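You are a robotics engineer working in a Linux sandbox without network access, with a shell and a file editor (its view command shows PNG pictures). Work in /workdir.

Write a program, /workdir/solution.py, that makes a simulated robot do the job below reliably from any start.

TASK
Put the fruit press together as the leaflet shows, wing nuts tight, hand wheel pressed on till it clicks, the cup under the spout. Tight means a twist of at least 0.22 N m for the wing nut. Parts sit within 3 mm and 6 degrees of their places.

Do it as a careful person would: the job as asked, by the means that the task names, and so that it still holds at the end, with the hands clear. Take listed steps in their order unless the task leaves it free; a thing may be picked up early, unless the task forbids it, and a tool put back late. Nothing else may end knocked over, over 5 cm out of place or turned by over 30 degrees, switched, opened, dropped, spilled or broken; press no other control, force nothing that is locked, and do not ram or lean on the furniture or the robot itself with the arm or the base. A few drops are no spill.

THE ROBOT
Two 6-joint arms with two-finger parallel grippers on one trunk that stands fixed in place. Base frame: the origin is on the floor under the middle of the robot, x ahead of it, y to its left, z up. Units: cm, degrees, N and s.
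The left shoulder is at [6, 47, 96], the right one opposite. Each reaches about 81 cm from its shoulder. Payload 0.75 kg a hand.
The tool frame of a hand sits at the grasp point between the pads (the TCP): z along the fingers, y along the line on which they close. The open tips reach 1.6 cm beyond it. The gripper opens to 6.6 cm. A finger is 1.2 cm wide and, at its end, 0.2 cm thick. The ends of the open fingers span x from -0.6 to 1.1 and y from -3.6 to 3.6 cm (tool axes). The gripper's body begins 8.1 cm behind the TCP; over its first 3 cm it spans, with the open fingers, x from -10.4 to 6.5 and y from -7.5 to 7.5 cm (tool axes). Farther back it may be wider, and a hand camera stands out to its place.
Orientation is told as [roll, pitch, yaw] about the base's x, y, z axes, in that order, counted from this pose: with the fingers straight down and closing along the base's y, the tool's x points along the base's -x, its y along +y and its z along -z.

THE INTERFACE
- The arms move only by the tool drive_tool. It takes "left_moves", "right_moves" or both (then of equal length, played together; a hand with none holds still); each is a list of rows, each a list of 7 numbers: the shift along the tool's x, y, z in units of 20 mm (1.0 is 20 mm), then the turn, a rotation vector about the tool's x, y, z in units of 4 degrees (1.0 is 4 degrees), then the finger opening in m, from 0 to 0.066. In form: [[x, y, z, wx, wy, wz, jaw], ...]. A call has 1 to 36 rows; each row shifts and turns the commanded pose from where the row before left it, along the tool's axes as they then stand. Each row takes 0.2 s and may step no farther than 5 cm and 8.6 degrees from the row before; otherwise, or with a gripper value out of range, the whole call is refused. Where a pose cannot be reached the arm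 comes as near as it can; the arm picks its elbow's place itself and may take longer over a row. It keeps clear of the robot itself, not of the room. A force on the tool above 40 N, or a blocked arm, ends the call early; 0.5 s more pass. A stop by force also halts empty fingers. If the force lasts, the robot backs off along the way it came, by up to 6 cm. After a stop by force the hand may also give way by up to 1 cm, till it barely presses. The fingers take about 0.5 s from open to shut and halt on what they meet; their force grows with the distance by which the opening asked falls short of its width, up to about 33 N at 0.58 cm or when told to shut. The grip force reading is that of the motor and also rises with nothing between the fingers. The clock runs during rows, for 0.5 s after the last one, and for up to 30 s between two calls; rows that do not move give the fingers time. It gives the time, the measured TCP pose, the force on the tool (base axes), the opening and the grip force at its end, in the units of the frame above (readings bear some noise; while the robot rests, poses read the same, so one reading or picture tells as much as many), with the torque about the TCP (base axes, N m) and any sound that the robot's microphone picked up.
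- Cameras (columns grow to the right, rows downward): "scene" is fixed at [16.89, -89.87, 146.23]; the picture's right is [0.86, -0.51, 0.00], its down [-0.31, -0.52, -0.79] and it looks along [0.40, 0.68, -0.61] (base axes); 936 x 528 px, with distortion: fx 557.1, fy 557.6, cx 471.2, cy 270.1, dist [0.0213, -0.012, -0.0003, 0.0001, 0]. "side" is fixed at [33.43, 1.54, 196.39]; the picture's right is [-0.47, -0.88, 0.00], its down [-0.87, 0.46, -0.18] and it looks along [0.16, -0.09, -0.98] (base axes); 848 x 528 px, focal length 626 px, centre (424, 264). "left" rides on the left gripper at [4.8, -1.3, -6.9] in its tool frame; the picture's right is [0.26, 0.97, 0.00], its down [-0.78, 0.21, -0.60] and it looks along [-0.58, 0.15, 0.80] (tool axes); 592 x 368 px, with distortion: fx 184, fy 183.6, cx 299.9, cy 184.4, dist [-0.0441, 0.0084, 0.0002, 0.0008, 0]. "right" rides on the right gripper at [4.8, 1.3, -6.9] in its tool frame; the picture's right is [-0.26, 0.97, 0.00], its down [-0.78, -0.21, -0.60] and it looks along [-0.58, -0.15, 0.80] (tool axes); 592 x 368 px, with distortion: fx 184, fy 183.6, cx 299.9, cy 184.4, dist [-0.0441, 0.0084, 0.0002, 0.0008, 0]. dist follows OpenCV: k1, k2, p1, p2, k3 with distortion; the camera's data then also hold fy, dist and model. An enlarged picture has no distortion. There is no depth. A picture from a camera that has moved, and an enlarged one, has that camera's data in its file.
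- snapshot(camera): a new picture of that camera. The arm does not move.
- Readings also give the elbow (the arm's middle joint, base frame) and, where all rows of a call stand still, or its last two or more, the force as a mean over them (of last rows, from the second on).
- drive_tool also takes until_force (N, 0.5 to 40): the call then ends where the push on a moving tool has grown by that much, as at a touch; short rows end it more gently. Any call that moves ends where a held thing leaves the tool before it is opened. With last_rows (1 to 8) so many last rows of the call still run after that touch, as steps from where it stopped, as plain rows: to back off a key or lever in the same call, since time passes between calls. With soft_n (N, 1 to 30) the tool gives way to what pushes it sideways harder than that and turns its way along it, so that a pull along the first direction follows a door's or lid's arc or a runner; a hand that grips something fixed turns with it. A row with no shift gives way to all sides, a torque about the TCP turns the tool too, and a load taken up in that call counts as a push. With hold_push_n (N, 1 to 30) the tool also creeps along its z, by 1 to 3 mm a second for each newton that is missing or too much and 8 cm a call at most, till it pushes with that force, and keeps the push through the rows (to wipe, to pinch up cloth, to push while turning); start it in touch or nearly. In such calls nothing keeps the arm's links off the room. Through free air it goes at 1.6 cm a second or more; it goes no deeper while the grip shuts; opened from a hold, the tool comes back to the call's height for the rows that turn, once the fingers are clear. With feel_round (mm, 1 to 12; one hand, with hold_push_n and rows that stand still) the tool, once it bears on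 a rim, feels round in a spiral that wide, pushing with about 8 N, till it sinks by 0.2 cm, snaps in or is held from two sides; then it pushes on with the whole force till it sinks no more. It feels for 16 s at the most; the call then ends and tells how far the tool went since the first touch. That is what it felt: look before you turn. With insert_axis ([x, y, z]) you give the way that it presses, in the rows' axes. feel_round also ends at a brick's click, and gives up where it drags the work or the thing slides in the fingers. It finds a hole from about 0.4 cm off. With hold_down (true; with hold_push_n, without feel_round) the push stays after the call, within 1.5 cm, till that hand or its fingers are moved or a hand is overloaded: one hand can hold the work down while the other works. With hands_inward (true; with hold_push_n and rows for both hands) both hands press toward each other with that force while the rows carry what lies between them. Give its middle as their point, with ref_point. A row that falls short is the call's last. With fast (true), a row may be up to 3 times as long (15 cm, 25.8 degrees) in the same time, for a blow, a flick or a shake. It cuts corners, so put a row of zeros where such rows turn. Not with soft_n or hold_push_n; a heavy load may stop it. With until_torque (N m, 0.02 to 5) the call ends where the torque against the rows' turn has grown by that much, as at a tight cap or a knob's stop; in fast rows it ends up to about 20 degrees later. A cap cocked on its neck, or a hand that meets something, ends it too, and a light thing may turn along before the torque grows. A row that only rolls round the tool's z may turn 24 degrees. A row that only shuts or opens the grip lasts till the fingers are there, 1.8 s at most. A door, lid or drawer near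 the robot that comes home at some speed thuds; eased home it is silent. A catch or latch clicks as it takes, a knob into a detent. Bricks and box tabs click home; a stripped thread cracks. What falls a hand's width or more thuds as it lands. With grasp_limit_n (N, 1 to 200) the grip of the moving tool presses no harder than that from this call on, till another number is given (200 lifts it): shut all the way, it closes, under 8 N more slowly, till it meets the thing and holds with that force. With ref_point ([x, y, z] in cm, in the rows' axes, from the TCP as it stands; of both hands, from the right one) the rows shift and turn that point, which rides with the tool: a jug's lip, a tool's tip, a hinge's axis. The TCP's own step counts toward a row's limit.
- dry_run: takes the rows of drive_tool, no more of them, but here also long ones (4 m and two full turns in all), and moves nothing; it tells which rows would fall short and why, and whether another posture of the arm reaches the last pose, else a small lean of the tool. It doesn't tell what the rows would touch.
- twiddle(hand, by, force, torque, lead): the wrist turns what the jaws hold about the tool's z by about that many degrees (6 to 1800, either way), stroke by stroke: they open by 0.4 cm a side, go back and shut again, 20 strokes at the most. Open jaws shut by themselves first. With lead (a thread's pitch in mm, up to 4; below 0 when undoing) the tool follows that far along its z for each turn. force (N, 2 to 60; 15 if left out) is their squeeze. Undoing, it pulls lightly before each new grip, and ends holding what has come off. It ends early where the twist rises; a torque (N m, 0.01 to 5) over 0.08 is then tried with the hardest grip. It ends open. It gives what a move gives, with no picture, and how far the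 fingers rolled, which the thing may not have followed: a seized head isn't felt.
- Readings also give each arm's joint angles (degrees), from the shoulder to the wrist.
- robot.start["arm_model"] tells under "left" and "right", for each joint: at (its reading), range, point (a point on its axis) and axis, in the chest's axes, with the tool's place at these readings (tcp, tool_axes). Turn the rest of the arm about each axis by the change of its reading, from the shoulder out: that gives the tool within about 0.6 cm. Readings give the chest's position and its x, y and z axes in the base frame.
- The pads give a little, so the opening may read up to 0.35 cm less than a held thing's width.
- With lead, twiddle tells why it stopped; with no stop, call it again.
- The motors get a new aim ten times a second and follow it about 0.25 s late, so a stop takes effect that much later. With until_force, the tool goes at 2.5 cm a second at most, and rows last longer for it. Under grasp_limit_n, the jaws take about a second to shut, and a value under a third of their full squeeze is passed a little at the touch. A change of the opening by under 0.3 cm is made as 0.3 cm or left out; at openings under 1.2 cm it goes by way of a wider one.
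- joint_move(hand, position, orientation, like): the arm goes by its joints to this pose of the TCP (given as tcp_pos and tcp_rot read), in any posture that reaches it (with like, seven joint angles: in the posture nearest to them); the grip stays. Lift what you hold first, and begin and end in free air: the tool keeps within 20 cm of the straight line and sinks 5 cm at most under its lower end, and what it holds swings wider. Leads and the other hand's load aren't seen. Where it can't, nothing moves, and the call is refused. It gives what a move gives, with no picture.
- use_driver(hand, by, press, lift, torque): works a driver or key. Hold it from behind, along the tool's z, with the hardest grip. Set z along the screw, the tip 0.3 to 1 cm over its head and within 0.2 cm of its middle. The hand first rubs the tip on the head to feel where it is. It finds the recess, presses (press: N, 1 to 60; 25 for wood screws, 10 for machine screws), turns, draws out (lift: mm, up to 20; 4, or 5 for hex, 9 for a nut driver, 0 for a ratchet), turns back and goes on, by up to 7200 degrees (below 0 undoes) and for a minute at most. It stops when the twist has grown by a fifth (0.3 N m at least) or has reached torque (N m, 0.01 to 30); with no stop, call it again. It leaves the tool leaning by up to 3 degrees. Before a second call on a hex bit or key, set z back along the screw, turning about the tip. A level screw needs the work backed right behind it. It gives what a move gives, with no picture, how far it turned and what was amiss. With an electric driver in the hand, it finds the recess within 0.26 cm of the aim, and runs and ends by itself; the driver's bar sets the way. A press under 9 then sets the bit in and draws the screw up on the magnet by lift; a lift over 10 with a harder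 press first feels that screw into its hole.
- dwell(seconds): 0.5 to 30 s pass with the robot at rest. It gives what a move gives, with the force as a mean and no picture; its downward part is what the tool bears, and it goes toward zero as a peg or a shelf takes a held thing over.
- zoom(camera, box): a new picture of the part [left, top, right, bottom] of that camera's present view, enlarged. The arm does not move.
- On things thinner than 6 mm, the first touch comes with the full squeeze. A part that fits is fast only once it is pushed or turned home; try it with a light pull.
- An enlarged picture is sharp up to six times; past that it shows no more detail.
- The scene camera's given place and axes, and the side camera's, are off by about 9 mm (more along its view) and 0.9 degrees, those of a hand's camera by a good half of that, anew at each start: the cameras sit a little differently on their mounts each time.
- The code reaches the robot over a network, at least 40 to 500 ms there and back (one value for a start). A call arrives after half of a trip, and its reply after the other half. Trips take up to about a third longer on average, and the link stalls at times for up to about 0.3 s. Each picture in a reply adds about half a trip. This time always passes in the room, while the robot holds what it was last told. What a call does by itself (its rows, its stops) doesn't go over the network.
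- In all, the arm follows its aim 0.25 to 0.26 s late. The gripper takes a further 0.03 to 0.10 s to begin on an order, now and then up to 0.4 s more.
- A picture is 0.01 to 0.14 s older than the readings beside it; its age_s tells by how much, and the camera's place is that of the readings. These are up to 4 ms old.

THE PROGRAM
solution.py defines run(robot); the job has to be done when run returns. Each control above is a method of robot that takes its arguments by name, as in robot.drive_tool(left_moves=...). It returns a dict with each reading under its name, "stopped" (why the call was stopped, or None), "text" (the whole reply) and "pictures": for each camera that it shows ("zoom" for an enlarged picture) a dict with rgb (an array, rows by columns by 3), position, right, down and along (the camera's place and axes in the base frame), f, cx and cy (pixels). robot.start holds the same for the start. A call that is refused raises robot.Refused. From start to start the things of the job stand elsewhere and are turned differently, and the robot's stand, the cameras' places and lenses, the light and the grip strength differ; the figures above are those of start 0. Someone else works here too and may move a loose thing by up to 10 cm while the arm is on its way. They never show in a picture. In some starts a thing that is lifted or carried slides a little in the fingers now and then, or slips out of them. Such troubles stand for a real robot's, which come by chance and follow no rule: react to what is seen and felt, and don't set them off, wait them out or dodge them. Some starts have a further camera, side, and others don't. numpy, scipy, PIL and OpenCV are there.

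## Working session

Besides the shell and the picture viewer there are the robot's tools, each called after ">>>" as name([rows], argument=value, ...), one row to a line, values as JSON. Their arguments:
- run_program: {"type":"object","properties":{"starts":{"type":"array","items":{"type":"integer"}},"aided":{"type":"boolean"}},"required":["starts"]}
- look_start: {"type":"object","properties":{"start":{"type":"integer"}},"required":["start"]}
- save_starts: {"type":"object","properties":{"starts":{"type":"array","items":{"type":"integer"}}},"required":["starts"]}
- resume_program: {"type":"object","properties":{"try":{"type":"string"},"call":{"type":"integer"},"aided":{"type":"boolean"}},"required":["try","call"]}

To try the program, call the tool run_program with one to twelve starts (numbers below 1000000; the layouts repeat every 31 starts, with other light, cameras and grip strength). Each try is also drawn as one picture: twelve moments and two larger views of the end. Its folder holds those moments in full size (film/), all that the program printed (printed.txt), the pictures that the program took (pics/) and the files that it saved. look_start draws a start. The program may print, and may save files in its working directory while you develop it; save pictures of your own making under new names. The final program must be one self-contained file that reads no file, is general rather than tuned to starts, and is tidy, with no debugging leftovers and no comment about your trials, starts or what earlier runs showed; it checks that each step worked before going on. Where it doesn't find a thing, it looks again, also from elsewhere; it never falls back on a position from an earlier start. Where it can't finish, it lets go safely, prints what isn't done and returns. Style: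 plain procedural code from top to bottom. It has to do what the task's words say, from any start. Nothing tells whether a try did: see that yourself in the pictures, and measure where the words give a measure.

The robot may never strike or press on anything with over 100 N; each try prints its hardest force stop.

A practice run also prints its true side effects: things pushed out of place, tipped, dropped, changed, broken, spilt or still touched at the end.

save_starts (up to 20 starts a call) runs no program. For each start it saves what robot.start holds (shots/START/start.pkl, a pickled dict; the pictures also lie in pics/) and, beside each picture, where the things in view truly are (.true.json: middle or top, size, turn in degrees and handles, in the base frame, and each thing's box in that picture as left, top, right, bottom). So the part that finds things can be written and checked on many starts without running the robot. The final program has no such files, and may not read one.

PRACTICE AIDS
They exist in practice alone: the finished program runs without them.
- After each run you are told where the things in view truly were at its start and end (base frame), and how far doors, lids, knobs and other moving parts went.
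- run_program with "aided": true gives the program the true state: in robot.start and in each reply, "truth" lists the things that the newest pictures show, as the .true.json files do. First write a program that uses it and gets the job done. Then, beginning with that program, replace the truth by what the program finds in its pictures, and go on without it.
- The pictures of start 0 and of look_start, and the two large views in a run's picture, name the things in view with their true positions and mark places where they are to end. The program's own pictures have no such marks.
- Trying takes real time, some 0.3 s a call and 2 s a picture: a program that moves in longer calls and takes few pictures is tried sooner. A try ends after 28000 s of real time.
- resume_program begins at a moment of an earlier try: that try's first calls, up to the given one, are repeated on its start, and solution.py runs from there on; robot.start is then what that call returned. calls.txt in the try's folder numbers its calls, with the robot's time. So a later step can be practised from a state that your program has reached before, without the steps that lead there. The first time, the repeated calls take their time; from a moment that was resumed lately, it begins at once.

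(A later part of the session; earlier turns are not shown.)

```bash
cd /workdir/dev; cat src/i_motion.py src/j_look.py
```

```text
# ---------------------------------------------------------------- moving the arms
# The joints are soft: a command has to lead its joint by the sag and, the way it moves, by the friction.

def call(control, **arguments):
    try:
        reply = getattr(world.robot, control)(**arguments)
    except world.robot.Refused:
        raise Setback('the robot refused a move')
    for arm in world.arms:
        q = read_joints(arm, reply)
        loosen(arm, np.abs(q - arm.q))
        arm.q, arm.opening = q, reply[arm.name + '_finger_gap']
    return reply


def sag_and_friction(arm, q):
    T = forward(arm, q)
    r = norm((T[:3, 3] - 14 * T[:3, 2] - arm.shoulder)[:2])
    return np.array([0, -0.024 * r, -0.7, 0, -0.15, 0]), np.array([0.25, 0.0145 * r, 0.45, 0.3, 0.35, 0.3])


def follow_up(arm, aim, reply):
    """Note the new command. After a stop the robot has set its own, which is known only roughly."""
    if np.abs(aim - arm.q).max() > 90:
        aim = backward(arm, forward(arm, aim), arm.q)
    arm.aim, arm.astray = (arm.q, True) if reply['stopped'] else (aim, arm.astray)
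    thing = arm.held
    if thing and arm.opening < 0.08:
        lose(thing)
        raise Setback(f'the {thing.kind.name} slipped out of the fingers')
    if thing and abs(arm.opening - arm.width) > 0.45:
        arm.width = arm.opening
        raise Setback(f'the {thing.kind.name} has turned in the fingers')


def swing_to(arm, aim):
    """Go by the joints; this also makes the command known exactly."""
    T = forward(arm, aim)
    angles = Rotation.from_matrix(T[:3, :3] @ FINGERS_DOWN).as_euler('xyz', degrees=True)
    reply = call('joint_move', hand=arm.name, position=T[:3, 3].tolist(), orientation=angles.tolist(),
                 like=np.insert(aim * arm.mirror, 2, 0).tolist())
    arm.astray = False
    follow_up(arm, aim, reply)


def drive(arm, aims, may_stop=False, **options):
    """Send the command through these postures, a row for each, or more rows where the way is long."""
    path = [arm.aim]
    for aim in np.clip(aims, LOWEST - LEEWAY, HIGHEST + LEEWAY):
        step = gap(forward(arm, path[-1]), forward(arm, aim))
        path.extend(np.linspace(path[-1], aim, 2 + int(max(norm(step[:3]) / 4.6, norm(step[3:]) / 8)))[1:])
    for some in np.array_split(path[1:], 1 + (len(path) - 2) // 36):
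        poses = forward(arm, np.vstack([arm.aim, some]))
        rows = [[*step[:3, 3] / 2, *rotvec(step[:3, :3]) / 4, arm.jaw / 100] for step in inverse(poses[:-1]) @ poses[1:]]
        reply = call('drive_tool', **{arm.name + '_moves': np.array(rows).tolist()}, **options)
        follow_up(arm, some[-1], reply)
        if reply['stopped'] and not may_stop:
            raise Setback('the arm met something on its way')
    return reply


def aims_for(arm, postures):
    """The commands that bring the joints through these true postures."""
    last = true_joints(arm)
    unseen, aims = last - arm.q - arm.bias, []
    lead = arm.aim - arm.q - arm.bias - sag_and_friction(arm, arm.q)[0]
    for q in postures:
        sag, friction = sag_and_friction(arm, q)
        lead = np.clip(lead + 4 * (q - last), -friction, friction)
        aims.append(q - unseen + sag + lead)
        last = q
    return np.array(aims)


def run_up(arm, goal, way):
    """Draw back along way and come to the goal afresh, so that every joint's friction acts the same each time."""
    q = joints_for(arm, goal, true_joints(arm))
    back = joints_for(arm, shifted(goal, way), q) - q
    back = np.where(back < 0, -1, 1) * np.maximum(np.abs(back), 0.2)
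    sag, friction = sag_and_friction(arm, q)
    aim, lead = q - true_joints(arm) + arm.q + sag + arm.bias, -np.sign(back) * friction
    drive(arm, [aim + back * share - lead for share in (0.7, 1, 1)] + [aim + back * share + lead for share in np.linspace(1, 0, 6)])


def learn(arm, miss, point):
    """Correct the commands for a miss of that point of the hand."""
    J = about(jacobian(arm, arm.q), point - tool_pose(arm)[:3, 3]) * np.array([[5], [5], [5], [1], [1], [1]])
    arm.bias = np.clip(arm.bias + np.linalg.solve(J.T @ J + 0.05 * np.eye(6), J.T @ (miss * [5, 5, 5, 1, 1, 1])), -3, 3)


def rest(arm):
    drive(arm, [arm.q + sag_and_friction(arm, arm.q)[0] + arm.bias] * 2)


def postures_to(arm, goals, pace):
    """Postures along straight lines through the tool poses, at most pace apart."""
    q, T, postures = true_joints(arm), tool_pose(arm), []
    for goal in goals:
        step = gap(T, goal)
        n = 1 + int(max(norm(step[:3]) / pace, norm(step[3:]) / 4))
        for k in range(n):
            q = joints_for(arm, nudged(T, step * (k + 1) / n), q)
            postures.append(q)
        T = goal
    return postures


def glide(arm, *goals, pace=0.5):
    drive(arm, aims_for(arm, postures_to(arm, goals, pace)))


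def set_jaws(arm, opening, **options):
    arm.jaw = opening
    drive(arm, [arm.q + sag_and_friction(arm, arm.q)[0] + arm.bias] * 3, **options)


def shut(arm, force=200):
    """Close the jaws while the arm keeps its command, and any push that goes with it."""
    arm.jaw = 0
    return drive(arm, [arm.aim] * 5, True, grasp_limit_n=force)


def easing(n):
    """Shares of a way for n rows that begin and end slowly."""
    shares = np.cumsum(np.minimum(np.minimum(np.arange(n), np.arange(n)[::-1]) * 0.4 + 0.3, 1))
    return shares / shares[-1]


def sweep(arm, stops):
    """Go through the postures by the joints, easing into and out of each."""
    postures = [true_joints(arm)]
    for stop in stops:
        path = joint_path(postures[-1], stop, 60)
        steps = np.array([gap(A, B) for A, B in zip(forward(arm, path[:-1]), forward(arm, path[1:]))])
        length = np.r_[0, np.cumsum(np.max([norm(steps[:, :3]) / 4.2, norm(steps[:, 3:]) / 7.2, np.abs(np.diff(path, axis=0)).max(1) / 12], 0))]
        postures.extend(np.array([np.interp(easing(int(length[-1]) + 3) * length[-1], length, angles) for angles in path.T]).T)
    arm.bias = np.zeros(6)
    drive(arm, aims_for(arm, postures[1:]))


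def travel(arm, goal):
    """Take the arm out into the open, and on to the open air next to the goal."""
    for _ in range(3):
        others = hindrances(arm)
        start = open_air(arm, true_joints(arm), others)
        stops = route(arm, start, open_air(arm, goal, others), others)
        if np.abs(start - true_joints(arm)).max() > 0.01:
            glide(arm, tool_at(arm, start), pace=0.8)
        if arm.astray:
            with suppress(Setback):
                swing_to(arm, np.clip(arm.q + sag_and_friction(arm, arm.q)[0], LOWEST, HIGHEST))
        if stops:
            sweep(arm, stops)
        if not stops or np.abs(true_joints(arm) - stops[-1]).max() < 20:
            return
    raise Setback('the arm took another posture')


def other_arm(arm):
    return world.arms[arm is world.arms[0]]


def parked(arm):
    return np.abs(arm.q - PARK).max() < 5


def park(arm):
    if not parked(arm):
        travel(arm, PARK + world.x[arm.error])


# ---------------------------------------------------------------- looking

OUTLOOKS = np.array([[10.0, -19, 102, 0, 107, -48], [17, -1, 87, 0, 107, -58], [56, 10, 58, 0, 91, 21], [50, -12, 89, 0, 79, 11]])
LOOSE_PARTS = [YOKE, WHEEL, HOOP, STRAINER, CUP, NUT, NUT, SLEEVE, SLEEVE]


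def take_view(camera, points=None):
    """A new picture, enlarged round the points if there are any."""
    if points is None:
        picture = world.robot.snapshot(camera=camera.name)['pictures'][camera.name]
    else:
        size = camera.lens.size
        uv = np.clip(project(camera.lens, apply(inverse(place(camera)), points)), 0, size)
        extent = size * np.clip(np.max(np.ptp(uv, axis=0) / size), 1 / 6, 1)
        corner = np.clip((uv.min(0) + uv.max(0) - extent) / 2, 0, size - extent)
        picture = world.robot.zoom(camera=camera.name, box=np.r_[corner, corner + extent].round().tolist())['pictures']['zoom']
    world.P[camera.slot, camera.slot] += np.diag(np.repeat([0.004, 0.015] if camera.hand else [0.01, 0.003], 3) ** 2)
    return make_view(camera, picture)


def fit(thing, view, least=0.45):
    """Measure the thing and believe the result if its edges agree; None if the view does not show it."""
    found = measure(thing, view)
    if found and found.count > 30:
        if found.quality > least and found.surprise < 7:
            believe(found)
            return True
        return False


def ball(centre, radius):
    return centre + radius * np.vstack([np.eye(3), -np.eye(3)])


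def outline(kind, T, margin=1.15):
    return apply(T, kind.middle + (kind.skin[::7] - kind.middle) * margin)


def shows(camera, thing, stance=None):
    """How many of the thing's marks the camera sees, counted up to a hundred."""
    return len(visible_marks(thing, camera, camera.lens, stance or present_stance(), 100)[0])


def agreement(thing, T, views, sigma=STANDING):
    """How well the thing's edges agree with the views if it lies at about T."""
    before = thing.T, world.x.copy(), world.P.copy()
    reseat(thing, T, sigma)
    fits = [found for found in (measure(thing, view) for view in views) if found and found.count > 30]
    thing.T, world.x, world.P = before
    return np.average([found.quality for found in fits], weights=[found.scale for found in fits]) if fits else 0


def turn_nut(nut, views):
    """A lying nut rolls onto one wing or the other and a standing one spins: see which of its poses fits best."""
    T, sigma = place(nut), [0.25, 0.25, 0.02, 0.1, 0.1, 6]
    if abs(wrap(lean(T), 180)) < 20:
        poses, sigma = [T @ at(yaw=a) for a in range(0, 180, 20)], [0.1, 0.1, 0.15, 1, 1, 8]
    else:
        ground = at(*T[:2, 3], TABLE, heading(T[:3, 2]) + 90) @ at(y=-0.9)
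        poses = [max(ground @ rest @ np.array(NUT.alike), key=lambda other: np.sum(other * T)) for rest in NUT.rests[:4]]
    best = max(poses, key=lambda other: agreement(nut, other, views, sigma))
    if norm(gap(T, best)[3:]) > 10:
        reseat(nut, best, sigma)


def look(thing, landmarks, points, cameras, play):
    """Measure the thing and the landmarks round the points, allowing it that play if it does not fit at once.
    Tells whether it is there, or None if no camera sees its place."""
    views = [take_view(camera, points) for camera in cameras if shows(camera, thing) > 35]
    for view in views:
        for landmark in landmarks:
            fit(landmark, view)
    if thing.kind is NUT and not thing.hand:
        turn_nut(thing, views)
    verdicts = [fit(thing, view) for view in views]
    if verdicts.count(False) > verdicts.count(True):
        doubt(thing, play)
        verdicts = [fit(thing, view, 0.52) for view in views]
    return verdicts.count(True) >= verdicts.count(False) if any(verdict is not None for verdict in verdicts) else None


def fixed_cameras():
    return [camera for camera in world.cameras if not camera.hand]


def sees(camera, points, stance=None, but=None):
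    """The share of the points that lie in the camera's open view."""
    stance = stance or present_stance()
    C = place(camera, stance)
    return np.mean(in_picture(camera.lens, apply(inverse(C), points)) & ~hidden_by(screens(camera, stance, but), C[:3, 3], points))


def watch(arm, points, but=None, across=np.zeros(3)):
    """Take the hand to where its camera has the points in open view, if possible looking across that direction."""
    centre, size = points.mean(0), norm(points - points.mean(0)).max()
    azimuth, dip, roll, far = [g.ravel() for g in np.meshgrid(range(0, 360, 20), (10, 25, 40, 55, 70, 85), range(0, 360, 45), (15, 23, 34))]
    sight = turns(2, azimuth) @ turns(1, 90 + dip)
    R = sight @ turns(2, roll) @ turns(1, 18)
    Q = joints_for(arm, pose(R, centre - sight[:, :, 2] * (far + size)[:, None] - R @ arm.camera.T[:3, 3]))
    costs = strain(arm, Q) + norm(Q - arm.q) / 150 + far / 12 + 4 * (sight[:, :, 2] @ across) ** 2 + (not across.any()) * (85 - dip) / 40
    mate = other_arm(arm)
    others, mates, best = hindrances(arm), scenery(arm_shapes(mate, true_joints(mate), mate.opening)), (np.inf, None)
    for k in np.argsort(costs)[:300]:
        if costs[k] < best[0] and all(clearance(moving_shapes(arm, Q[k]), near, room + 1) > room for near, room in ((mates, 6.5), (others, 3.5))):
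            seen = sees(arm.camera, points, {**present_stance(), arm.name: (Q[k] - world.x[arm.error], arm.opening)}, but)
            if seen > 0.4 and costs[k] + 8 * (1 - seen) < best[0]:
                best = costs[k] + 8 * (1 - seen), Q[k]
    if best[1] is not None:
        travel(arm, best[1])
        rest(arm)
    return best[1] is not None


def free_arms(point):
    return sorted([arm for arm in world.arms if not arm.held], key=lambda arm: norm(point - arm.shoulder))


def find(thing, views, area=WORK_AREA, ways=(0,)):
    """Search the views for the thing and look closer at what may be it. If it is there, it joins the world's things."""
    kind, wary = thing.kind, len(ways) > 1
    for T, score in search(kind, views, area, ways):
        if score < 0.35:
            break
        frame, spots = ball(apply(T, kind.middle), kind.radius + 2.5), apply(T, kind.spots)
        if not any(sees(camera, spots) > 0.7 for camera in world.cameras if camera.hand or not wary):
            any(watch(arm, spots) for arm in free_arms(T[:3, 3]))
        close = [take_view(camera, frame) for camera in world.cameras if sees(camera, spots) > 0.7] or views
        guesses = [search(kind, close, T[:2, 3] + [[-3, -3], [3, 3]], [way])[0] for way in ways]
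        T, score = max(guesses, key=lambda guess: wary and guess[1] + 3 * agreement(thing, guess[0], close))
        before = world.x, world.P.copy()
        reseat(thing, T, STANDING)
        world.things.append(thing)
        verdicts = [fit(thing, view, 0.5 if wary else 0.42) for view in close]
        if score > 0.55 and verdicts.count(True) >= max(verdicts.count(False), 1):
            return True
        world.things.pop()
        world.x, world.P = before
    return False


def overview(move):
    """Pictures of the whole table from the fixed cameras and from several postures of each free arm."""
    views = [take_view(camera) for camera in fixed_cameras()]
    for arm in free_arms(np.zeros(3)):
        for q in OUTLOOKS * arm.mirror:
            move(arm, q)
            views.append(take_view(arm.camera))
            fit(arm.fingers, views[-1])
        move(arm, PARK)
    return views


def locate(thing):
    """Find a lost thing: near where it was, then from other sides, then anywhere."""
    centre, ways = thing.T[:3, 3], range(len(thing.kind.rests))
    ground = at(*centre[:2], TABLE + 1)
    area, frame = centre[:2] + [[-14, -14], [14, 14]], apply(ground, ring(13 + thing.kind.radius / 2, 0))
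    patch, views = apply(ground, ring(4, 0) + ring(10, 0)), []
    for arm in [None] + free_arms(centre) if centre.any() else []:
        if arm is None or watch(arm, patch):
            views += [take_view(camera, frame) for camera in world.cameras if sees(camera, patch) > 0.2]
            if find(thing, views, area, ways):
                return True
    for arm in free_arms(centre):
        park(arm)
    return find(thing, overview(travel), WORK_AREA, ways)


def add_thing(kind, T, sigma):
    world.things.append(new_thing(kind, T, sigma))
    return world.things[-1]


def find_base(views):
    guesses = sorted([search(BASE, [view])[0] + (view,) for view in views], key=lambda guess: -guess[1])
    world.base = add_thing(BASE, guesses[0][0], [6, 6, 0.02, 0.1, 0.1, 8])
    if sum(bool(fit(world.base, view, 0.4)) for _, _, view in guesses) < 2:
        raise Setback('the press was not found')


def survey():
    """Look over the table from all sides and find the press and its parts."""
    for arm in world.arms:
        swing_to(arm, (arm.q + PARK) / 2)
        swing_to(arm, PARK)
    views = overview(swing_to)
    find_base(views)
    press = place(world.base)[:2, 3]
    T, score = search(LEAFLET, views, press + [[12, -25], [32, 25]])[0]
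    add_thing(LEAFLET, T if score > 0.6 else at(press[0] + 18, press[1], TABLE), STANDING)
    for kind in [FULL_RACK] * 2 + LOOSE_PARTS:
        thing = new_thing(kind, np.eye(4), STANDING)
        if find(thing, views):
            for view in views if kind is not NUT else []:
                fit(thing, view, 0.5)
            if kind is FULL_RACK:
                thing.kind = RACK
                for slot in RACK_SLOTS:
                    add_thing(STAVE, place(thing) @ slot, [0.3, 0.3, 0.03, 1, 1, 2])
        else:
            reseat(thing, np.eye(4), STANDING)
            world.lost.append(thing)
```

```bash
cd /workdir/dev; cat src/k_handle.py src/l_fasten.py
```

```text
# ---------------------------------------------------------------- taking and setting parts

SLIDING = np.array([0.15, 0.02, 0.15, 0.4, 3, 0.4])
SHIFTING = np.array([0.5, 0.5, 0.1, 1, 1, 6])
SETTLING = np.array([0.1, 0.1, 0.1, 2, 2, 4])
SURE_ENOUGH, TO_TABLE = 0.06, 0.7


def near(arm, T, way, posture):
    travel(arm, joints_for(arm, shifted(T, way), posture))
    rest(arm)


def settle(arm, goal, point, way, tolerance):
    """Come along way until the point (in the tool's frame) lies where the tool pose goal puts it; tells what is missing."""
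    for attempt in range(5):
        run_up(arm, goal, way)
        miss = gap(tool_pose(arm) @ at(*point), goal @ at(*point))
        if attempt and -miss[:3] @ unit(way) > 0.7:
            break
        learn(arm, 0.85 * miss, apply(goal, point))
        if norm(miss[:3]) < tolerance:
            break
    return norm(miss[:3])


def grasp_pose(move):
    return place(move.thing) @ move.thing.kind.alike[move.take.index] @ move.grip.T


def look_at_fingers(arm, thing, play):
    """Measure a thing at or between the fingers, with the fixed cameras if the hand's own does not show it."""
    points = np.vstack([outline(thing.kind, place(thing)), ball(tool_pose(arm)[:3, 3], 2.5)])
    seen = look(thing, [arm.fingers], points, [arm.camera], play)
    second = seen or look(thing, [arm.fingers], points, fixed_cameras(), play)
    return seen if second is None else second


def hold(arm, thing, grip):
    """The jaws have shut: the thing now lies between the pads, squared to them."""
    T = inverse(tool_pose(arm)) @ place(thing)
    slip = inverse(grip) @ inverse(T)
    reseat(thing, pose(rot(rotvec(slip[:3, :3]) * [1, 0, 1]), slip[:3, 3] * Y) @ T, np.zeros(6), arm)
    doubt(thing, [0.15, 0.06, 0.15, 1.5, 3, 1.5])
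    arm.held, arm.width, thing.seated = thing, arm.opening, False


def let_go(move, T, sigma=SETTLING):
    """Leave the held part, which will then have that pose, and draw the hand back."""
    arm, thing = move.arm, move.thing
    rest(arm)
    for daring in (0, 0.5):
        out = way_out(arm, true_joints(arm), move.grip, hindrances(arm), scenery(shapes_of([thing])), daring=daring)
        if out.cost < np.inf:
            break
    reseat(thing, T, sigma)
    arm.held = None
    set_jaws(arm, out.opening)
    run_back(arm, out.way)


def run_back(arm, way):
    glide(arm, shifted(tool_pose(arm), way))
    rest(arm)


def grasp(move):
    arm, thing, way = move.arm, move.thing, move.take.way
    planned = place(thing)
    set_jaws(arm, move.take.opening)
    near(arm, grasp_pose(move), way, move.take.q)
    for share in (0.6, 0):
        if look_at_fingers(arm, thing, SHIFTING) is False:
            lose(thing)
            raise Setback(f'the {thing.kind.name} is not where it was')
        if norm(gap(planned, place(thing)) * [1, 1, 1, 0.2, 0.2, 0.1]) > 2.5:
            raise Setback(f'the {thing.kind.name} has shifted')
        glide(arm, *[shifted(grasp_pose(move), way * part) for part in ((1, 0.75) if share else (0.2,))])
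        if settle(arm, shifted(grasp_pose(move), way * share), np.zeros(3), way * 0.15, 0.3 if share else 0.2) > 0.7:
            run_back(arm, way * (1 - share))
            doubt(thing, SHIFTING)
            raise Setback(f'the fingers did not get round the {thing.kind.name}')
    if thing.kind is NUT:
        glide(arm, shifted(grasp_pose(move), -Z * TO_TABLE))
        shut(arm)
    else:
        set_jaws(arm, 0, grasp_limit_n=200)
    if abs(arm.opening - move.grip.width + 0.15) > 0.4:
        set_jaws(arm, move.take.opening)
        run_back(arm, way)
        lose(thing)
        raise Setback(f'the fingers missed the {thing.kind.name}')
    hold(arm, thing, thing.kind.alike[move.take.index] @ move.grip.T)
    arm.errand = move


def draw_out(move, path):
    """Lift the held part by these shifts; if it sticks, leave it where it is."""
    arm, start, before = move.arm, tool_pose(move.arm), place(move.thing)
    stopped = drive(arm, aims_for(arm, postures_to(arm, [shifted(start, shift) for shift in path], 0.5)), True)['stopped']
    if stopped or tool_pose(arm)[2, 3] - start[2, 3] < min(path[-1][2] - 1.6, 1.0):
        with suppress(Setback):
            glide(arm, start)
        let_go(move, before, 2.5 * SETTLING)
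        raise Setback(f'the {move.thing.kind.name} sticks')


def goal_of(move, shift=0.0, home=False):
    """Where the part is to be let go, or to come to rest, as things are now known."""
    where = move.put.spot
    T = (where.homes if home else where.places)[move.put.index] @ inverse(move.thing.kind.alike[move.take.index])
    return shifted(place(where.anchor) @ inverse(where.origin) @ T, shift)


def entry_of(move):
    """How far over its goal the part meets the rim."""
    return move.put.spot.rim - (goal_of(move) - goal_of(move, home=True))[2, 3]


def tool_for(move, shift=0.0):
    return goal_of(move, shift) @ inverse(own_pose(move.thing))


def foot_of(move):
    """The middle of the held part's underside, in the tool's frame."""
    return apply(own_pose(move.thing) @ move.thing.kind.alike[move.take.index], np.zeros(3))


def miss_of(move):
    """The shift from the held part's foot to its goal."""
    return apply(tool_for(move), foot_of(move)) - apply(tool_pose(move.arm), foot_of(move))


def mouth_of(move):
    return apply(tool_for(move, Z * entry_of(move)), foot_of(move))


def widest_doubt(move):
    """The standard deviation of the held part's foot against its spot, as a vector the way it is greatest."""
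    J = (sway(move.thing, mouth_of(move)) - sway(move.put.spot.anchor, mouth_of(move)))[:3] * [[1], [1], [0.6]]
    values, vectors = np.linalg.eigh(J @ world.P @ J.T)
    return vectors[:, -1] * np.sqrt(values[-1])


def look_at_seat(move, cameras):
    thing, anchor = move.thing, move.put.spot.anchor
    marks = [anchor] if anchor.kind is RACK else [world.base] + [t for t in world.things if t.kind is YOKE and t.seated]
    return look(thing, marks, np.vstack([outline(thing.kind, place(thing)), ball(mouth_of(move), 4)]), cameras, 3 * SLIDING)


def take_aim(move, wary):
    """Measure the part against its seat. The other hand's camera helps, from the sides where doubt is left."""
    helper = other_arm(move.arm)
    rest(move.arm)
    doubt(move.thing, SLIDING / 2)
    look_at_seat(move, [camera for camera in world.cameras if camera is not helper.camera or not parked(helper)])
    for limit in (0 if wary else SURE_ENOUGH, SURE_ENOUGH):
        if norm(widest_doubt(move)) > limit and watch(helper, ball(mouth_of(move) + Z, 1.5), move.thing, unit(widest_doubt(move))):
            look_at_seat(move, [helper.camera])


def peck(move, scatter):
    """Dab the part at the rim, righting the aim each time, until it dips in."""
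    arm, entry = move.arm, entry_of(move)
    depth = 0.6 if entry else 0.3
    for k in range(5 if scatter else 3):
        aside = scatter * np.array([np.cos(2.5 * k), np.sin(2.5 * k), 0]) * (k > 0)
        run_up(arm, tool_for(move, Z * (entry - depth) + aside), Z * (depth + 0.6))
        miss = miss_of(move)
        if -miss[2] < entry - 0.25 or entry < 0.5 and norm(miss[:2] + aside[:2]) < 0.08:
            return True
        learn(arm, np.r_[0.8 * (miss + aside)[:2], np.zeros(4)], apply(tool_pose(arm), foot_of(move)))
    return False


def lower(move):
    """Take the part down until it stands or sticks; tells whether it may be let go there."""
    entry = entry_of(move)
    for depth in np.unique([1.2, entry + 0.4, entry + 1.0, entry + 1.6]):
        glide(move.arm, tool_for(move, Z * (entry - depth)))
        sunk = entry + miss_of(move)[2]
        if sunk < min(entry - 0.7, 0.55):
            return False
        if depth > entry and min(entry - 0.3, move.put.spot.deep_enough) < sunk < depth - 0.15:
            return True
    return sunk > min(entry - 0.4, entry / 2)


def thread_in(move):
    """Bring the part from just over its rim down into its seat."""
    arm, where, entry = move.arm, move.put.spot, entry_of(move)
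    way = 0.8 * unit(where.path[0])
    for attempt in range(5):
        settle(arm, tool_for(move, Z * (entry + 0.6)), foot_of(move), way, 0.3)
        take_aim(move, attempt % 2)
        settle(arm, tool_for(move, Z * (entry + 0.4)), foot_of(move), way, 0.15)
        if peck(move, 0.05 * attempt * bool(entry)) and (not entry or lower(move)) and (not where.finish or where.finish(move)):
            return
        draw_out(move, [Z * (entry + 0.8 + miss_of(move)[2])])
    raise Setback(f'the {move.thing.kind.name} did not go in')


def present_grip(move):
    """The grip as it has turned out."""
    T = inverse(own_pose(move.thing) @ move.thing.kind.alike[move.take.index])
    return Record(T=T, width=move.arm.opening + 0.12, opening=move.grip.opening + move.arm.opening + 0.12 - move.grip.width, cost=0.0)


def deliver(move, exact):
    """Carry the held part to its spot and leave it there."""
    arm, thing, where = move.arm, move.thing, move.put.spot
    for attempt in range(3):
        stance = stance_at(thing, where, arm, present_grip(move))
        move.put = move.put if stance is NO_WAY else stance
        near(arm, tool_for(move), where.path[-1] + Z, move.put.q)
        doubt(thing, SLIDING)
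        look_at_seat(move, [arm.camera])
        q = joints_for(arm, tool_for(move), move.put.q)
        if allowed(q - world.x[arm.error], 1) and room_left(arm, q, arm.opening, hindrances(arm), where.daring) > -0.1 + 0.2 * (attempt == 0):
            break
    else:
        raise Setback(f'the {thing.kind.name} sits badly in the fingers')
    glide(arm, *[tool_for(move, shift) for shift in [where.path[-1] + Z, *where.path[::-1]] if norm(shift) > entry_of(move) + 0.9])
    if exact or where.rim:
        thread_in(move)
    else:
        settle(arm, tool_for(move, Z * 0.6), foot_of(move), Z * 0.8, 0.25)
        lower(move)
    let_go(move, goal_of(move, home=True))


def carry(move, exact):
    """Make the move. A part that is already on its way into the spot is only pushed on."""
    park(other_arm(move.arm))
    grasp(move)
    miss, turn = miss_of(move), gap(tool_pose(move.arm), tool_for(move))[3:]
    if norm(miss[:2]) < 0.5 and norm(turn) < 20 and -miss[2] < entry_of(move) - 0.5 and not move.put.spot.finish and lower(move):
        return let_go(move, goal_of(move, home=True))
    draw_out(move, move.take.spot.path)
    look_at_fingers(move.arm, move.thing, 3 * SLIDING)
    deliver(move, exact)


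def put_aside(arm):
    """Put what the hand holds back where it stood, or on a free place of the table."""
    errand = arm.errand
    if norm(miss_of(errand)[:2]) < 1 and -miss_of(errand)[2] < entry_of(errand) + 0.5:
        draw_out(errand, [Z * (entry_of(errand) + 1.5 + miss_of(errand)[2])])
    move = Record(thing=arm.held, arm=arm, grip=present_grip(errand), cost=0.0, take=errand.take)
    source = errand.take.spot
    back = [source] if source.anchor.kind is RACK and source is not errand.put.spot else []
    arm.errand = move
    for stop in chain(back, islice(free_places(move.thing, [[move]]), 80)):
        move.put = stance_at(move.thing, stop, arm, move.grip)
        if move.put is not NO_WAY:
            return deliver(move, False)
    move.put = errand.put
    raise Setback(f'there is no place to put down the {move.thing.kind.name}')


def inspect(thing, play, closely=False):
    """Look at a thing that has been let go, from elsewhere too if it does not show. It is lost if it is not there."""
    points, marks = outline(thing.kind, place(thing), 1.6), [world.base]
    seen = None if closely else look(thing, marks, points, world.cameras, play)
    for arm in free_arms(points[0]):
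        if not seen and watch(arm, points[::5], thing, unit(world.random.normal(size=3)) * closely):
            seen = look(thing, marks, points, world.cameras if closely else [arm.camera], play)
    if seen is False:
        lose(thing)
        raise Setback(f'the {thing.kind.name} is not where it was put')


# ---------------------------------------------------------------- wing nuts and hand wheel
# A nut is turned by the level hand, which swings about the post and takes a new grip for each stroke.

STIFFNESS = np.array([43, 265, 227, 10.4, 37, 10.4])
PILOT, PITCH, NUT_TRAVEL, WING_HEIGHT = 0.13, 0.125, 0.92, 1.7
ENOUGH_TWIST, SLIPPING_TWIST, FIRST_TURN = 0.42, 0.2, 66


def post_top(side):
    return place(world.base) @ at(0, side * POST_Y, POST_TOP)


def level_tool(side, azimuth, height):
    """The tool that reaches past the post from that side, its pads that high over the post's top."""
    R = turns(2, azimuth + 180) @ turns(1, 90)
    return post_top(side) @ pose(R, Z * height - R @ [PAD_X_OFFSET, 0, -0.4])


def azimuth_of(arm):
    return heading(place(world.base)[:3, :3].T @ -tool_pose(arm)[:3, 2]) % 360


def swing_range(arm, side):
    """The least and the greatest azimuth from which the level hand can work at the post."""
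    others = scenery(shapes_of([t for t in world.things if t.kind is not NUT and not t.hand]) + room())
    middle, ends = heading(apply(inverse(post_top(side)), arm.shoulder)) % 360, []
    for sign in (-1, 1):
        reach, q = 0, NEUTRAL
        while reach < 66:
            q = joints_for(arm, level_tool(side, middle + sign * (reach + 2), 0.85), q)
            if strain(arm, q) == np.inf or room_left(arm, q, 5.2, others) < TIGHT:
                break
            reach += 2
        ends.append(middle + sign * reach)
    return ends


def nut_arm(side):
    return max(world.arms, key=lambda arm: np.ptp(swing_range(arm, side)) + side * arm.shoulder[1] / 4)


def nut_seat(side=1):
    return seat(at(0, side * POST_Y, POST_TOP - PILOT), ROUND, PILOT, grips=NUT.square_grips, finish=lambda move: start_thread(move, side),
                swings=[about_post(side, share * FIRST_TURN) for share in (1 / 3, 2 / 3, 1)])


def about_post(side, turn):
    """The motion that screws a nut that far down the post."""
    return post_top(side) @ at(yaw=-turn) @ inverse(post_top(side))


def start_thread(move, side):
    """Turn the held nut on the post's tip, pressing lightly; a pull tells whether the thread has taken."""
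    arm = move.arm
    arc = [shifted(about_post(side, turn) @ tool_pose(arm), -0.4 * Z) for turn in np.linspace(0, FIRST_TURN, 24)]
    glide(arm, *arc)
    down = tool_pose(arm)
    glide(arm, shifted(down, Z * 0.9))
    if tool_pose(arm)[2, 3] - down[2, 3] < 0.35:
        move.put.spot.homes = about_post(side, FIRST_TURN) @ np.array(move.put.spot.homes)
        return True
    glide(arm, *[shifted(T, Z * 1.3) for T in arc[::-1]])
    return False


def swing(arm, side, azimuth, height, jaw, **options):
    """Swing the level hand about the post, or about the nut where it has hold of it; tells the twist that the arm then reads."""
    start, postures = azimuth_of(arm), [true_joints(arm)]
    drawn = gap(level_tool(side, start, height), tool_pose(arm))[:3] * [1, 1, 0] * (0.2 < arm.opening < 4)
    for share in easing(int(abs(azimuth - start) / 7.2) + 3):
        postures.append(joints_for(arm, shifted(level_tool(side, start + (azimuth - start) * share, height), drawn), postures[-1]))
    arm.jaw = jaw
    reply = drive(arm, aims_for(arm, postures[1:]), jaw == 0, **options)
    return np.nan if reply['stopped'] else reply[arm.name + '_ft_torque'][2]


def tighten(arm, nut, side):
    """Run the nut down stroke by stroke until the twist has grown well over that of the idle swing."""
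    low, high = swing_range(arm, side)
    steps, slips, misses = np.linspace(high, low, 2 + int((high - low) / 22))[1:], 0, 0
    depth = post_top(side)[2, 3] - place(nut)[2, 3]
    park(other_arm(arm))
    set_jaws(arm, 5.2, may_stop=True, grasp_limit_n=200)
    tool = level_tool(side, np.clip(azimuth_of(arm), low, high), WING_HEIGHT - depth)
    near(arm, tool, -4.5 * tool[:3, 2], arm.q)
    glide(arm, shifted(tool, -4.5 * tool[:3, 2]), tool)
    swing(arm, side, high, WING_HEIGHT - depth, 5.2)
    idle = [[swing(arm, side, azimuth, WING_HEIGHT - depth, 5.2)] for azimuth in steps]
    for _ in range(48):
        level = WING_HEIGHT - depth
        swing(arm, side, high, level, 5.2)
        learn(arm, 0.5 * gap(tool_pose(arm), level_tool(side, high, level)), apply(post_top(side), Z * level))
        if shut(arm, 22)['stopped']:
            shut(arm, 22)
        by_tips, misses = arm.opening > 3.1, misses + (arm.opening < 0.1)
        for azimuth, readings in zip(steps, idle):
            reading = swing(arm, side, azimuth, level, 0, grasp_limit_n=200 if by_tips else 22)
            twist = reading - np.median(readings)
            if not twist < (SLIPPING_TWIST if by_tips else ENOUGH_TWIST):
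                break
            readings.append(reading)
        slips += by_tips and twist > SLIPPING_TWIST
        tight = twist > ENOUGH_TWIST or slips > 3
        depth = NUT_TRAVEL if tight else min(depth + PITCH * (0.5 if high - low > 112 else 0.25), NUT_TRAVEL)
        reseat(nut, post_top(side) @ at(z=-depth, yaw=azimuth_of(arm) + 90 * (arm.opening > 3.1)), [0.05, 0.05, 0.25, 1, 1, 15])
        set_jaws(arm, 5.2, may_stop=True, grasp_limit_n=200)
        if tight or misses > 2:
            break
    run_back(arm, -4.5 * tool_pose(arm)[:3, 2])
    inspect(nut, [0, 0, 0.3, 0, 0, 20])
    if not tight or post_top(side)[2, 3] - place(nut)[2, 3] < NUT_TRAVEL - 0.25:
        raise Setback('the wing nut is still loose')


def wheel_seat():
    yoke = next((thing for thing in world.things if thing.kind is YOKE and thing.seated), None)
    return seat(at(z=PIN_FOOT + YOKE_HOME * (not yoke)), WHEEL.alike, PIN_TOP - PIN_FOOT, anchor=yoke, finish=press_home)


def press_home(move):
    """Push the held wheel straight down, harder and harder, until it clicks."""
    arm = move.arm
    rest(arm)
    levers = np.degrees(about(jacobian(arm, arm.q), place(move.thing)[:3, 3] - tool_pose(arm)[:3, 3])[2]) / 100
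    start, per_newton = arm.aim, -np.degrees(levers / STIFFNESS)
    for force in range(6, 49, 3):
        reply = drive(arm, [start + per_newton * f for f in (force - 3, force - 1.5, force, force)], True)
        clicked = 'snap' in reply['text'] or 'click' in reply['text']
        if clicked or reply['stopped']:
            break
    drive(arm, np.linspace(arm.aim, start, 7), True)
    return clicked
```

```bash
cd /workdir/dev; cat src/m_job.py; cat lg.py rd.sh; sed -n 1,60p rv.py
```

```text
# ---------------------------------------------------------------- the job

SETBACKS = 6


def check_table():
    """Loose things that the fixed cameras no longer show in their places count as lost."""
    views = [take_view(camera) for camera in fixed_cameras()]
    for thing in list(world.things):
        if not thing.seated and thing.kind not in (BASE, LEAFLET):
            fits = [found.quality for found in (measure(thing, view) for view in views) if found and found.count > 60]
            if fits and max(fits) < 0.35:
                with suppress(Setback):
                    inspect(thing, SHIFTING)


def loose(kind):
    return [thing for thing in world.things if thing.kind is kind and not thing.seated]


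def tidy_up(kind):
    """Empty the hands and bring the knowledge of the table up to date."""
    for arm in world.arms:
        if arm.held:
            put_aside(arm)
    check_table()
    for thing in list(world.lost):
        if (thing.T[:3, 3].any() or thing.kind is kind and not loose(kind)):
            if locate(thing):
                world.lost.remove(thing)
            else:
                reseat(thing, np.eye(4), STANDING)
    if not loose(kind):
        raise Setback(f'no {kind.name} was found')


def middle_of(thing):
    return apply(place(thing), thing.kind.middle)


def arrivals(kind, target):
    return [thing for thing in loose(kind) if norm(middle_of(thing) - apply(target.homes[0], kind.middle)) < 2.5]


def choose_move(kind, seat_for):
    """The next move toward seating a part of that kind, and whether it ends in the seat."""
    target = seat_for()
    things = arrivals(kind, target) or loose(kind)
    move = rescuing_move(kind)
    move = next_move(things, target) if move is NO_WAY else move
    move = clearing_move(things, seat_for) if move is NO_WAY else move
    if move is NO_WAY:
        raise Setback(f'no arm can bring the {kind.name} to its place')
    return move, move.put.spot is target


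def sits_well(thing, target):
    """Whether the thing is seen at home in its seat. A first look that speaks against it is checked from close by."""
    kind, expected = thing.kind, place(thing)
    for closely in (False, True):
        inspect(thing, 2.5 * SETTLING, closely)
        home = place(target.anchor) @ inverse(target.origin) @ target.homes[0]
        off, tilt = middle_of(thing) - apply(home, kind.middle), abs(wrap(lean(place(thing)), 180))
        if norm(off[:2]) < {CUP: 0.2, STAVE: 0.55}.get(kind, 0.35) and abs(off[2]) < 0.3 and tilt < (8 if kind is STAVE else 5):
            return True
        if not closely:
            reseat(thing, expected, 2 * SETTLING)
    return False


def install(kind, *which):
    """Bring a part of that kind to its seat and see that it sits there."""
    setbacks = 0
    for _ in range(16):
        try:
            target = kind.seat(*which)
            for thing in arrivals(kind, target):
                if not thing.hand:
                    thing.seated = sits_well(thing, target)
                    if thing.seated:
                        return thing
                    print(f'trying again: the {kind.name} sits askew')
            tidy_up(kind)
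            move, last = choose_move(kind, lambda: kind.seat(*which))
            carry(move, last)
            if not last:
                inspect(move.thing, 2.5 * SETTLING)
        except Setback as setback:
            print(f'trying again: {setback}')
            setbacks += 1
            if setbacks > SETBACKS:
                break
    raise Setback(f'the {kind.name} could not be put in its place')


def fasten(side):
    nut = None
    for _ in range(SETBACKS):
        nut = nut if nut and nut.seated else install(NUT, side)
        try:
            return tighten(nut_arm(side), nut, side)
        except Setback as setback:
            print(f'trying again: {setback}')
    raise Setback('a wing nut could not be tightened')


def fill_pockets():
    for k in pocket_order():
        install(STAVE, k)


STRAINER.seat, STAVE.seat, HOOP.seat, SLEEVE.seat = strainer_seat, pocket_seat, hoop_seat, sleeve_seat
YOKE.seat, NUT.seat, WHEEL.seat, CUP.seat = yoke_seat, nut_seat, wheel_seat, cup_seat
STEPS = [('the strainer', install, STRAINER), ('the staves', fill_pockets), ('the hoop', install, HOOP),
         ('the left sleeve', install, SLEEVE, 1), ('the right sleeve', install, SLEEVE, -1), ('the yoke', install, YOKE),
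         ('the left wing nut', fasten, 1), ('the right wing nut', fasten, -1), ('the hand wheel', install, WHEEL), ('the cup', install, CUP)]


def run(robot):
    set_up(robot)
    done = 0
    try:
        survey()
        for _, step, *details in STEPS:
            step(*details)
            done += 1
    except Setback as setback:
        print(f'giving up: {setback}; not done: ' + ', '.join(step[0] for step in STEPS[done:]))
    for arm in world.arms:
        with suppress(Setback):
            if arm.held:
                put_aside(arm)
        with suppress(Setback):
            park(arm)
# usage: lg.py run from to [maxchars]  : condensed log between call numbers
import sys,glob,re
d=sorted(glob.glob('/workdir/runs/*'+sys.argv[1]))[-1];a,b=(int(sys.argv[2]),int(sys.argv[3])) if len(sys.argv)>3 else (0,99999)
brief=len(sys.argv)<=3;out=[];last=None
for l in open(d+'/log.txt').read().split('\n'):
    m=re.match(r'\[(\d+)\]',l)
    if not m: 
        if l.strip(): out.append(l[:200])
        continue
    if not a<=int(m[1])<=b or ' search ' in l and 'S' not in sys.argv: continue
    if brief and not re.search('SAY|MOVE|LOSE|LOCATE|TEXT|REFUSED|END|Trace|ASIDE',l): continue
    l=re.sub(r'\(the readings are.*|; the commanded pose.*| open [\d. ]+$|trying again: ','',l);l=re.sub(r'\[ +','[',re.sub(' +',' ',l))
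    if l==last: continue
    last=l;out.append(l[:190])
print(d,*out,sep='\n')
#!/bin/bash
# usage: rd.sh run from to
d=$(ls -d /workdir/runs/*$1 | tail -1); awk -v a=$2 -v b=$3 '$1>=a && $1<=b' $d/readings.txt | tr -d ',' | cut -c1-190
# recorded looks: load_rec(path) restores the world before the look; usage: rv.py run from to [cols w] -> pics/tmp.jpg
from harness import *
from show import grid
import io
DEV.log=open('/dev/null','w');DEV.bad=False
def recs(run,a=0,b=99999,kind='*'):
    d=sorted(glob.glob('/workdir/runs/*'+run))[-1]
    return sorted([f for f in glob.glob(d+f'/rec/*_{kind}.pkl') if a<=int(os.path.basename(f).split('_')[0])<=b],key=lambda f:int(os.path.basename(f).split('_')[0]))
def unslim(s):
    cam=next(c for c in world.cameras if c.name==s.camera);rgb=cv2.imdecode(s.png,1)
    v=G['_mv'](cam,dict(rgb=rgb,f=1,cx=0,cy=0));v.lens,v.stance,v.rgb,v.things,v.n=s.lens,s.stance,rgb,[],0;return v
def load_rec(f,views=True):
    r=Record(**U_(open(f,'rb')).load());w,r.args=U_(io.BytesIO(r.state)).load();vars(world).update(w);r.n=int(os.path.basename(f).split('_')[0]);r.name=f.split('/')[-3][9:]+':'+str(r.n)
    if views: r.views=[unslim(s) for s in r.views]
    return r
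def dots(im,v,things,col):
    for t in things:
        P,D=visible_marks(t,v.camera,v.lens,v.stance,500)
        for u in project(v.lens,apply(inverse(place(v.camera,v.stance)),P)): cv2.circle(im,(int(u[0]*16),int(u[1]*16)),14,col,-1,cv2.LINE_AA,4)
if __name__=='__main__':
    ims=[];lab=[]
    for f in recs(sys.argv[1],int(sys.argv[2]),int(sys.argv[3])):
        r=load_rec(f);x0=world.x
        for v in r.views:
            if os.environ.get('K') and v.camera.name not in os.environ['K'].split(','): continue
            im=v.rgb.copy();th=[r.args[0]] if r.args[0].kind else []
            if not os.environ.get('RAW') and f.endswith('look.pkl'):
                world.x=x0;dots(im,v,th,(255,0,255));world.x=r.after[0];dots(im,v,th,(0,255,0))
            ims.append(im);lab.append(f'{r.n} {v.camera.name} {r.stack[-2]} {r.result}')
    grid(ims[:12],'/workdir/pics/tmp.jpg',cols=int(sys.argv[4]) if len(sys.argv)>4 else 3,w=int(sys.argv[5]) if len(sys.argv)>5 else 500,labels=lab[:12])
```

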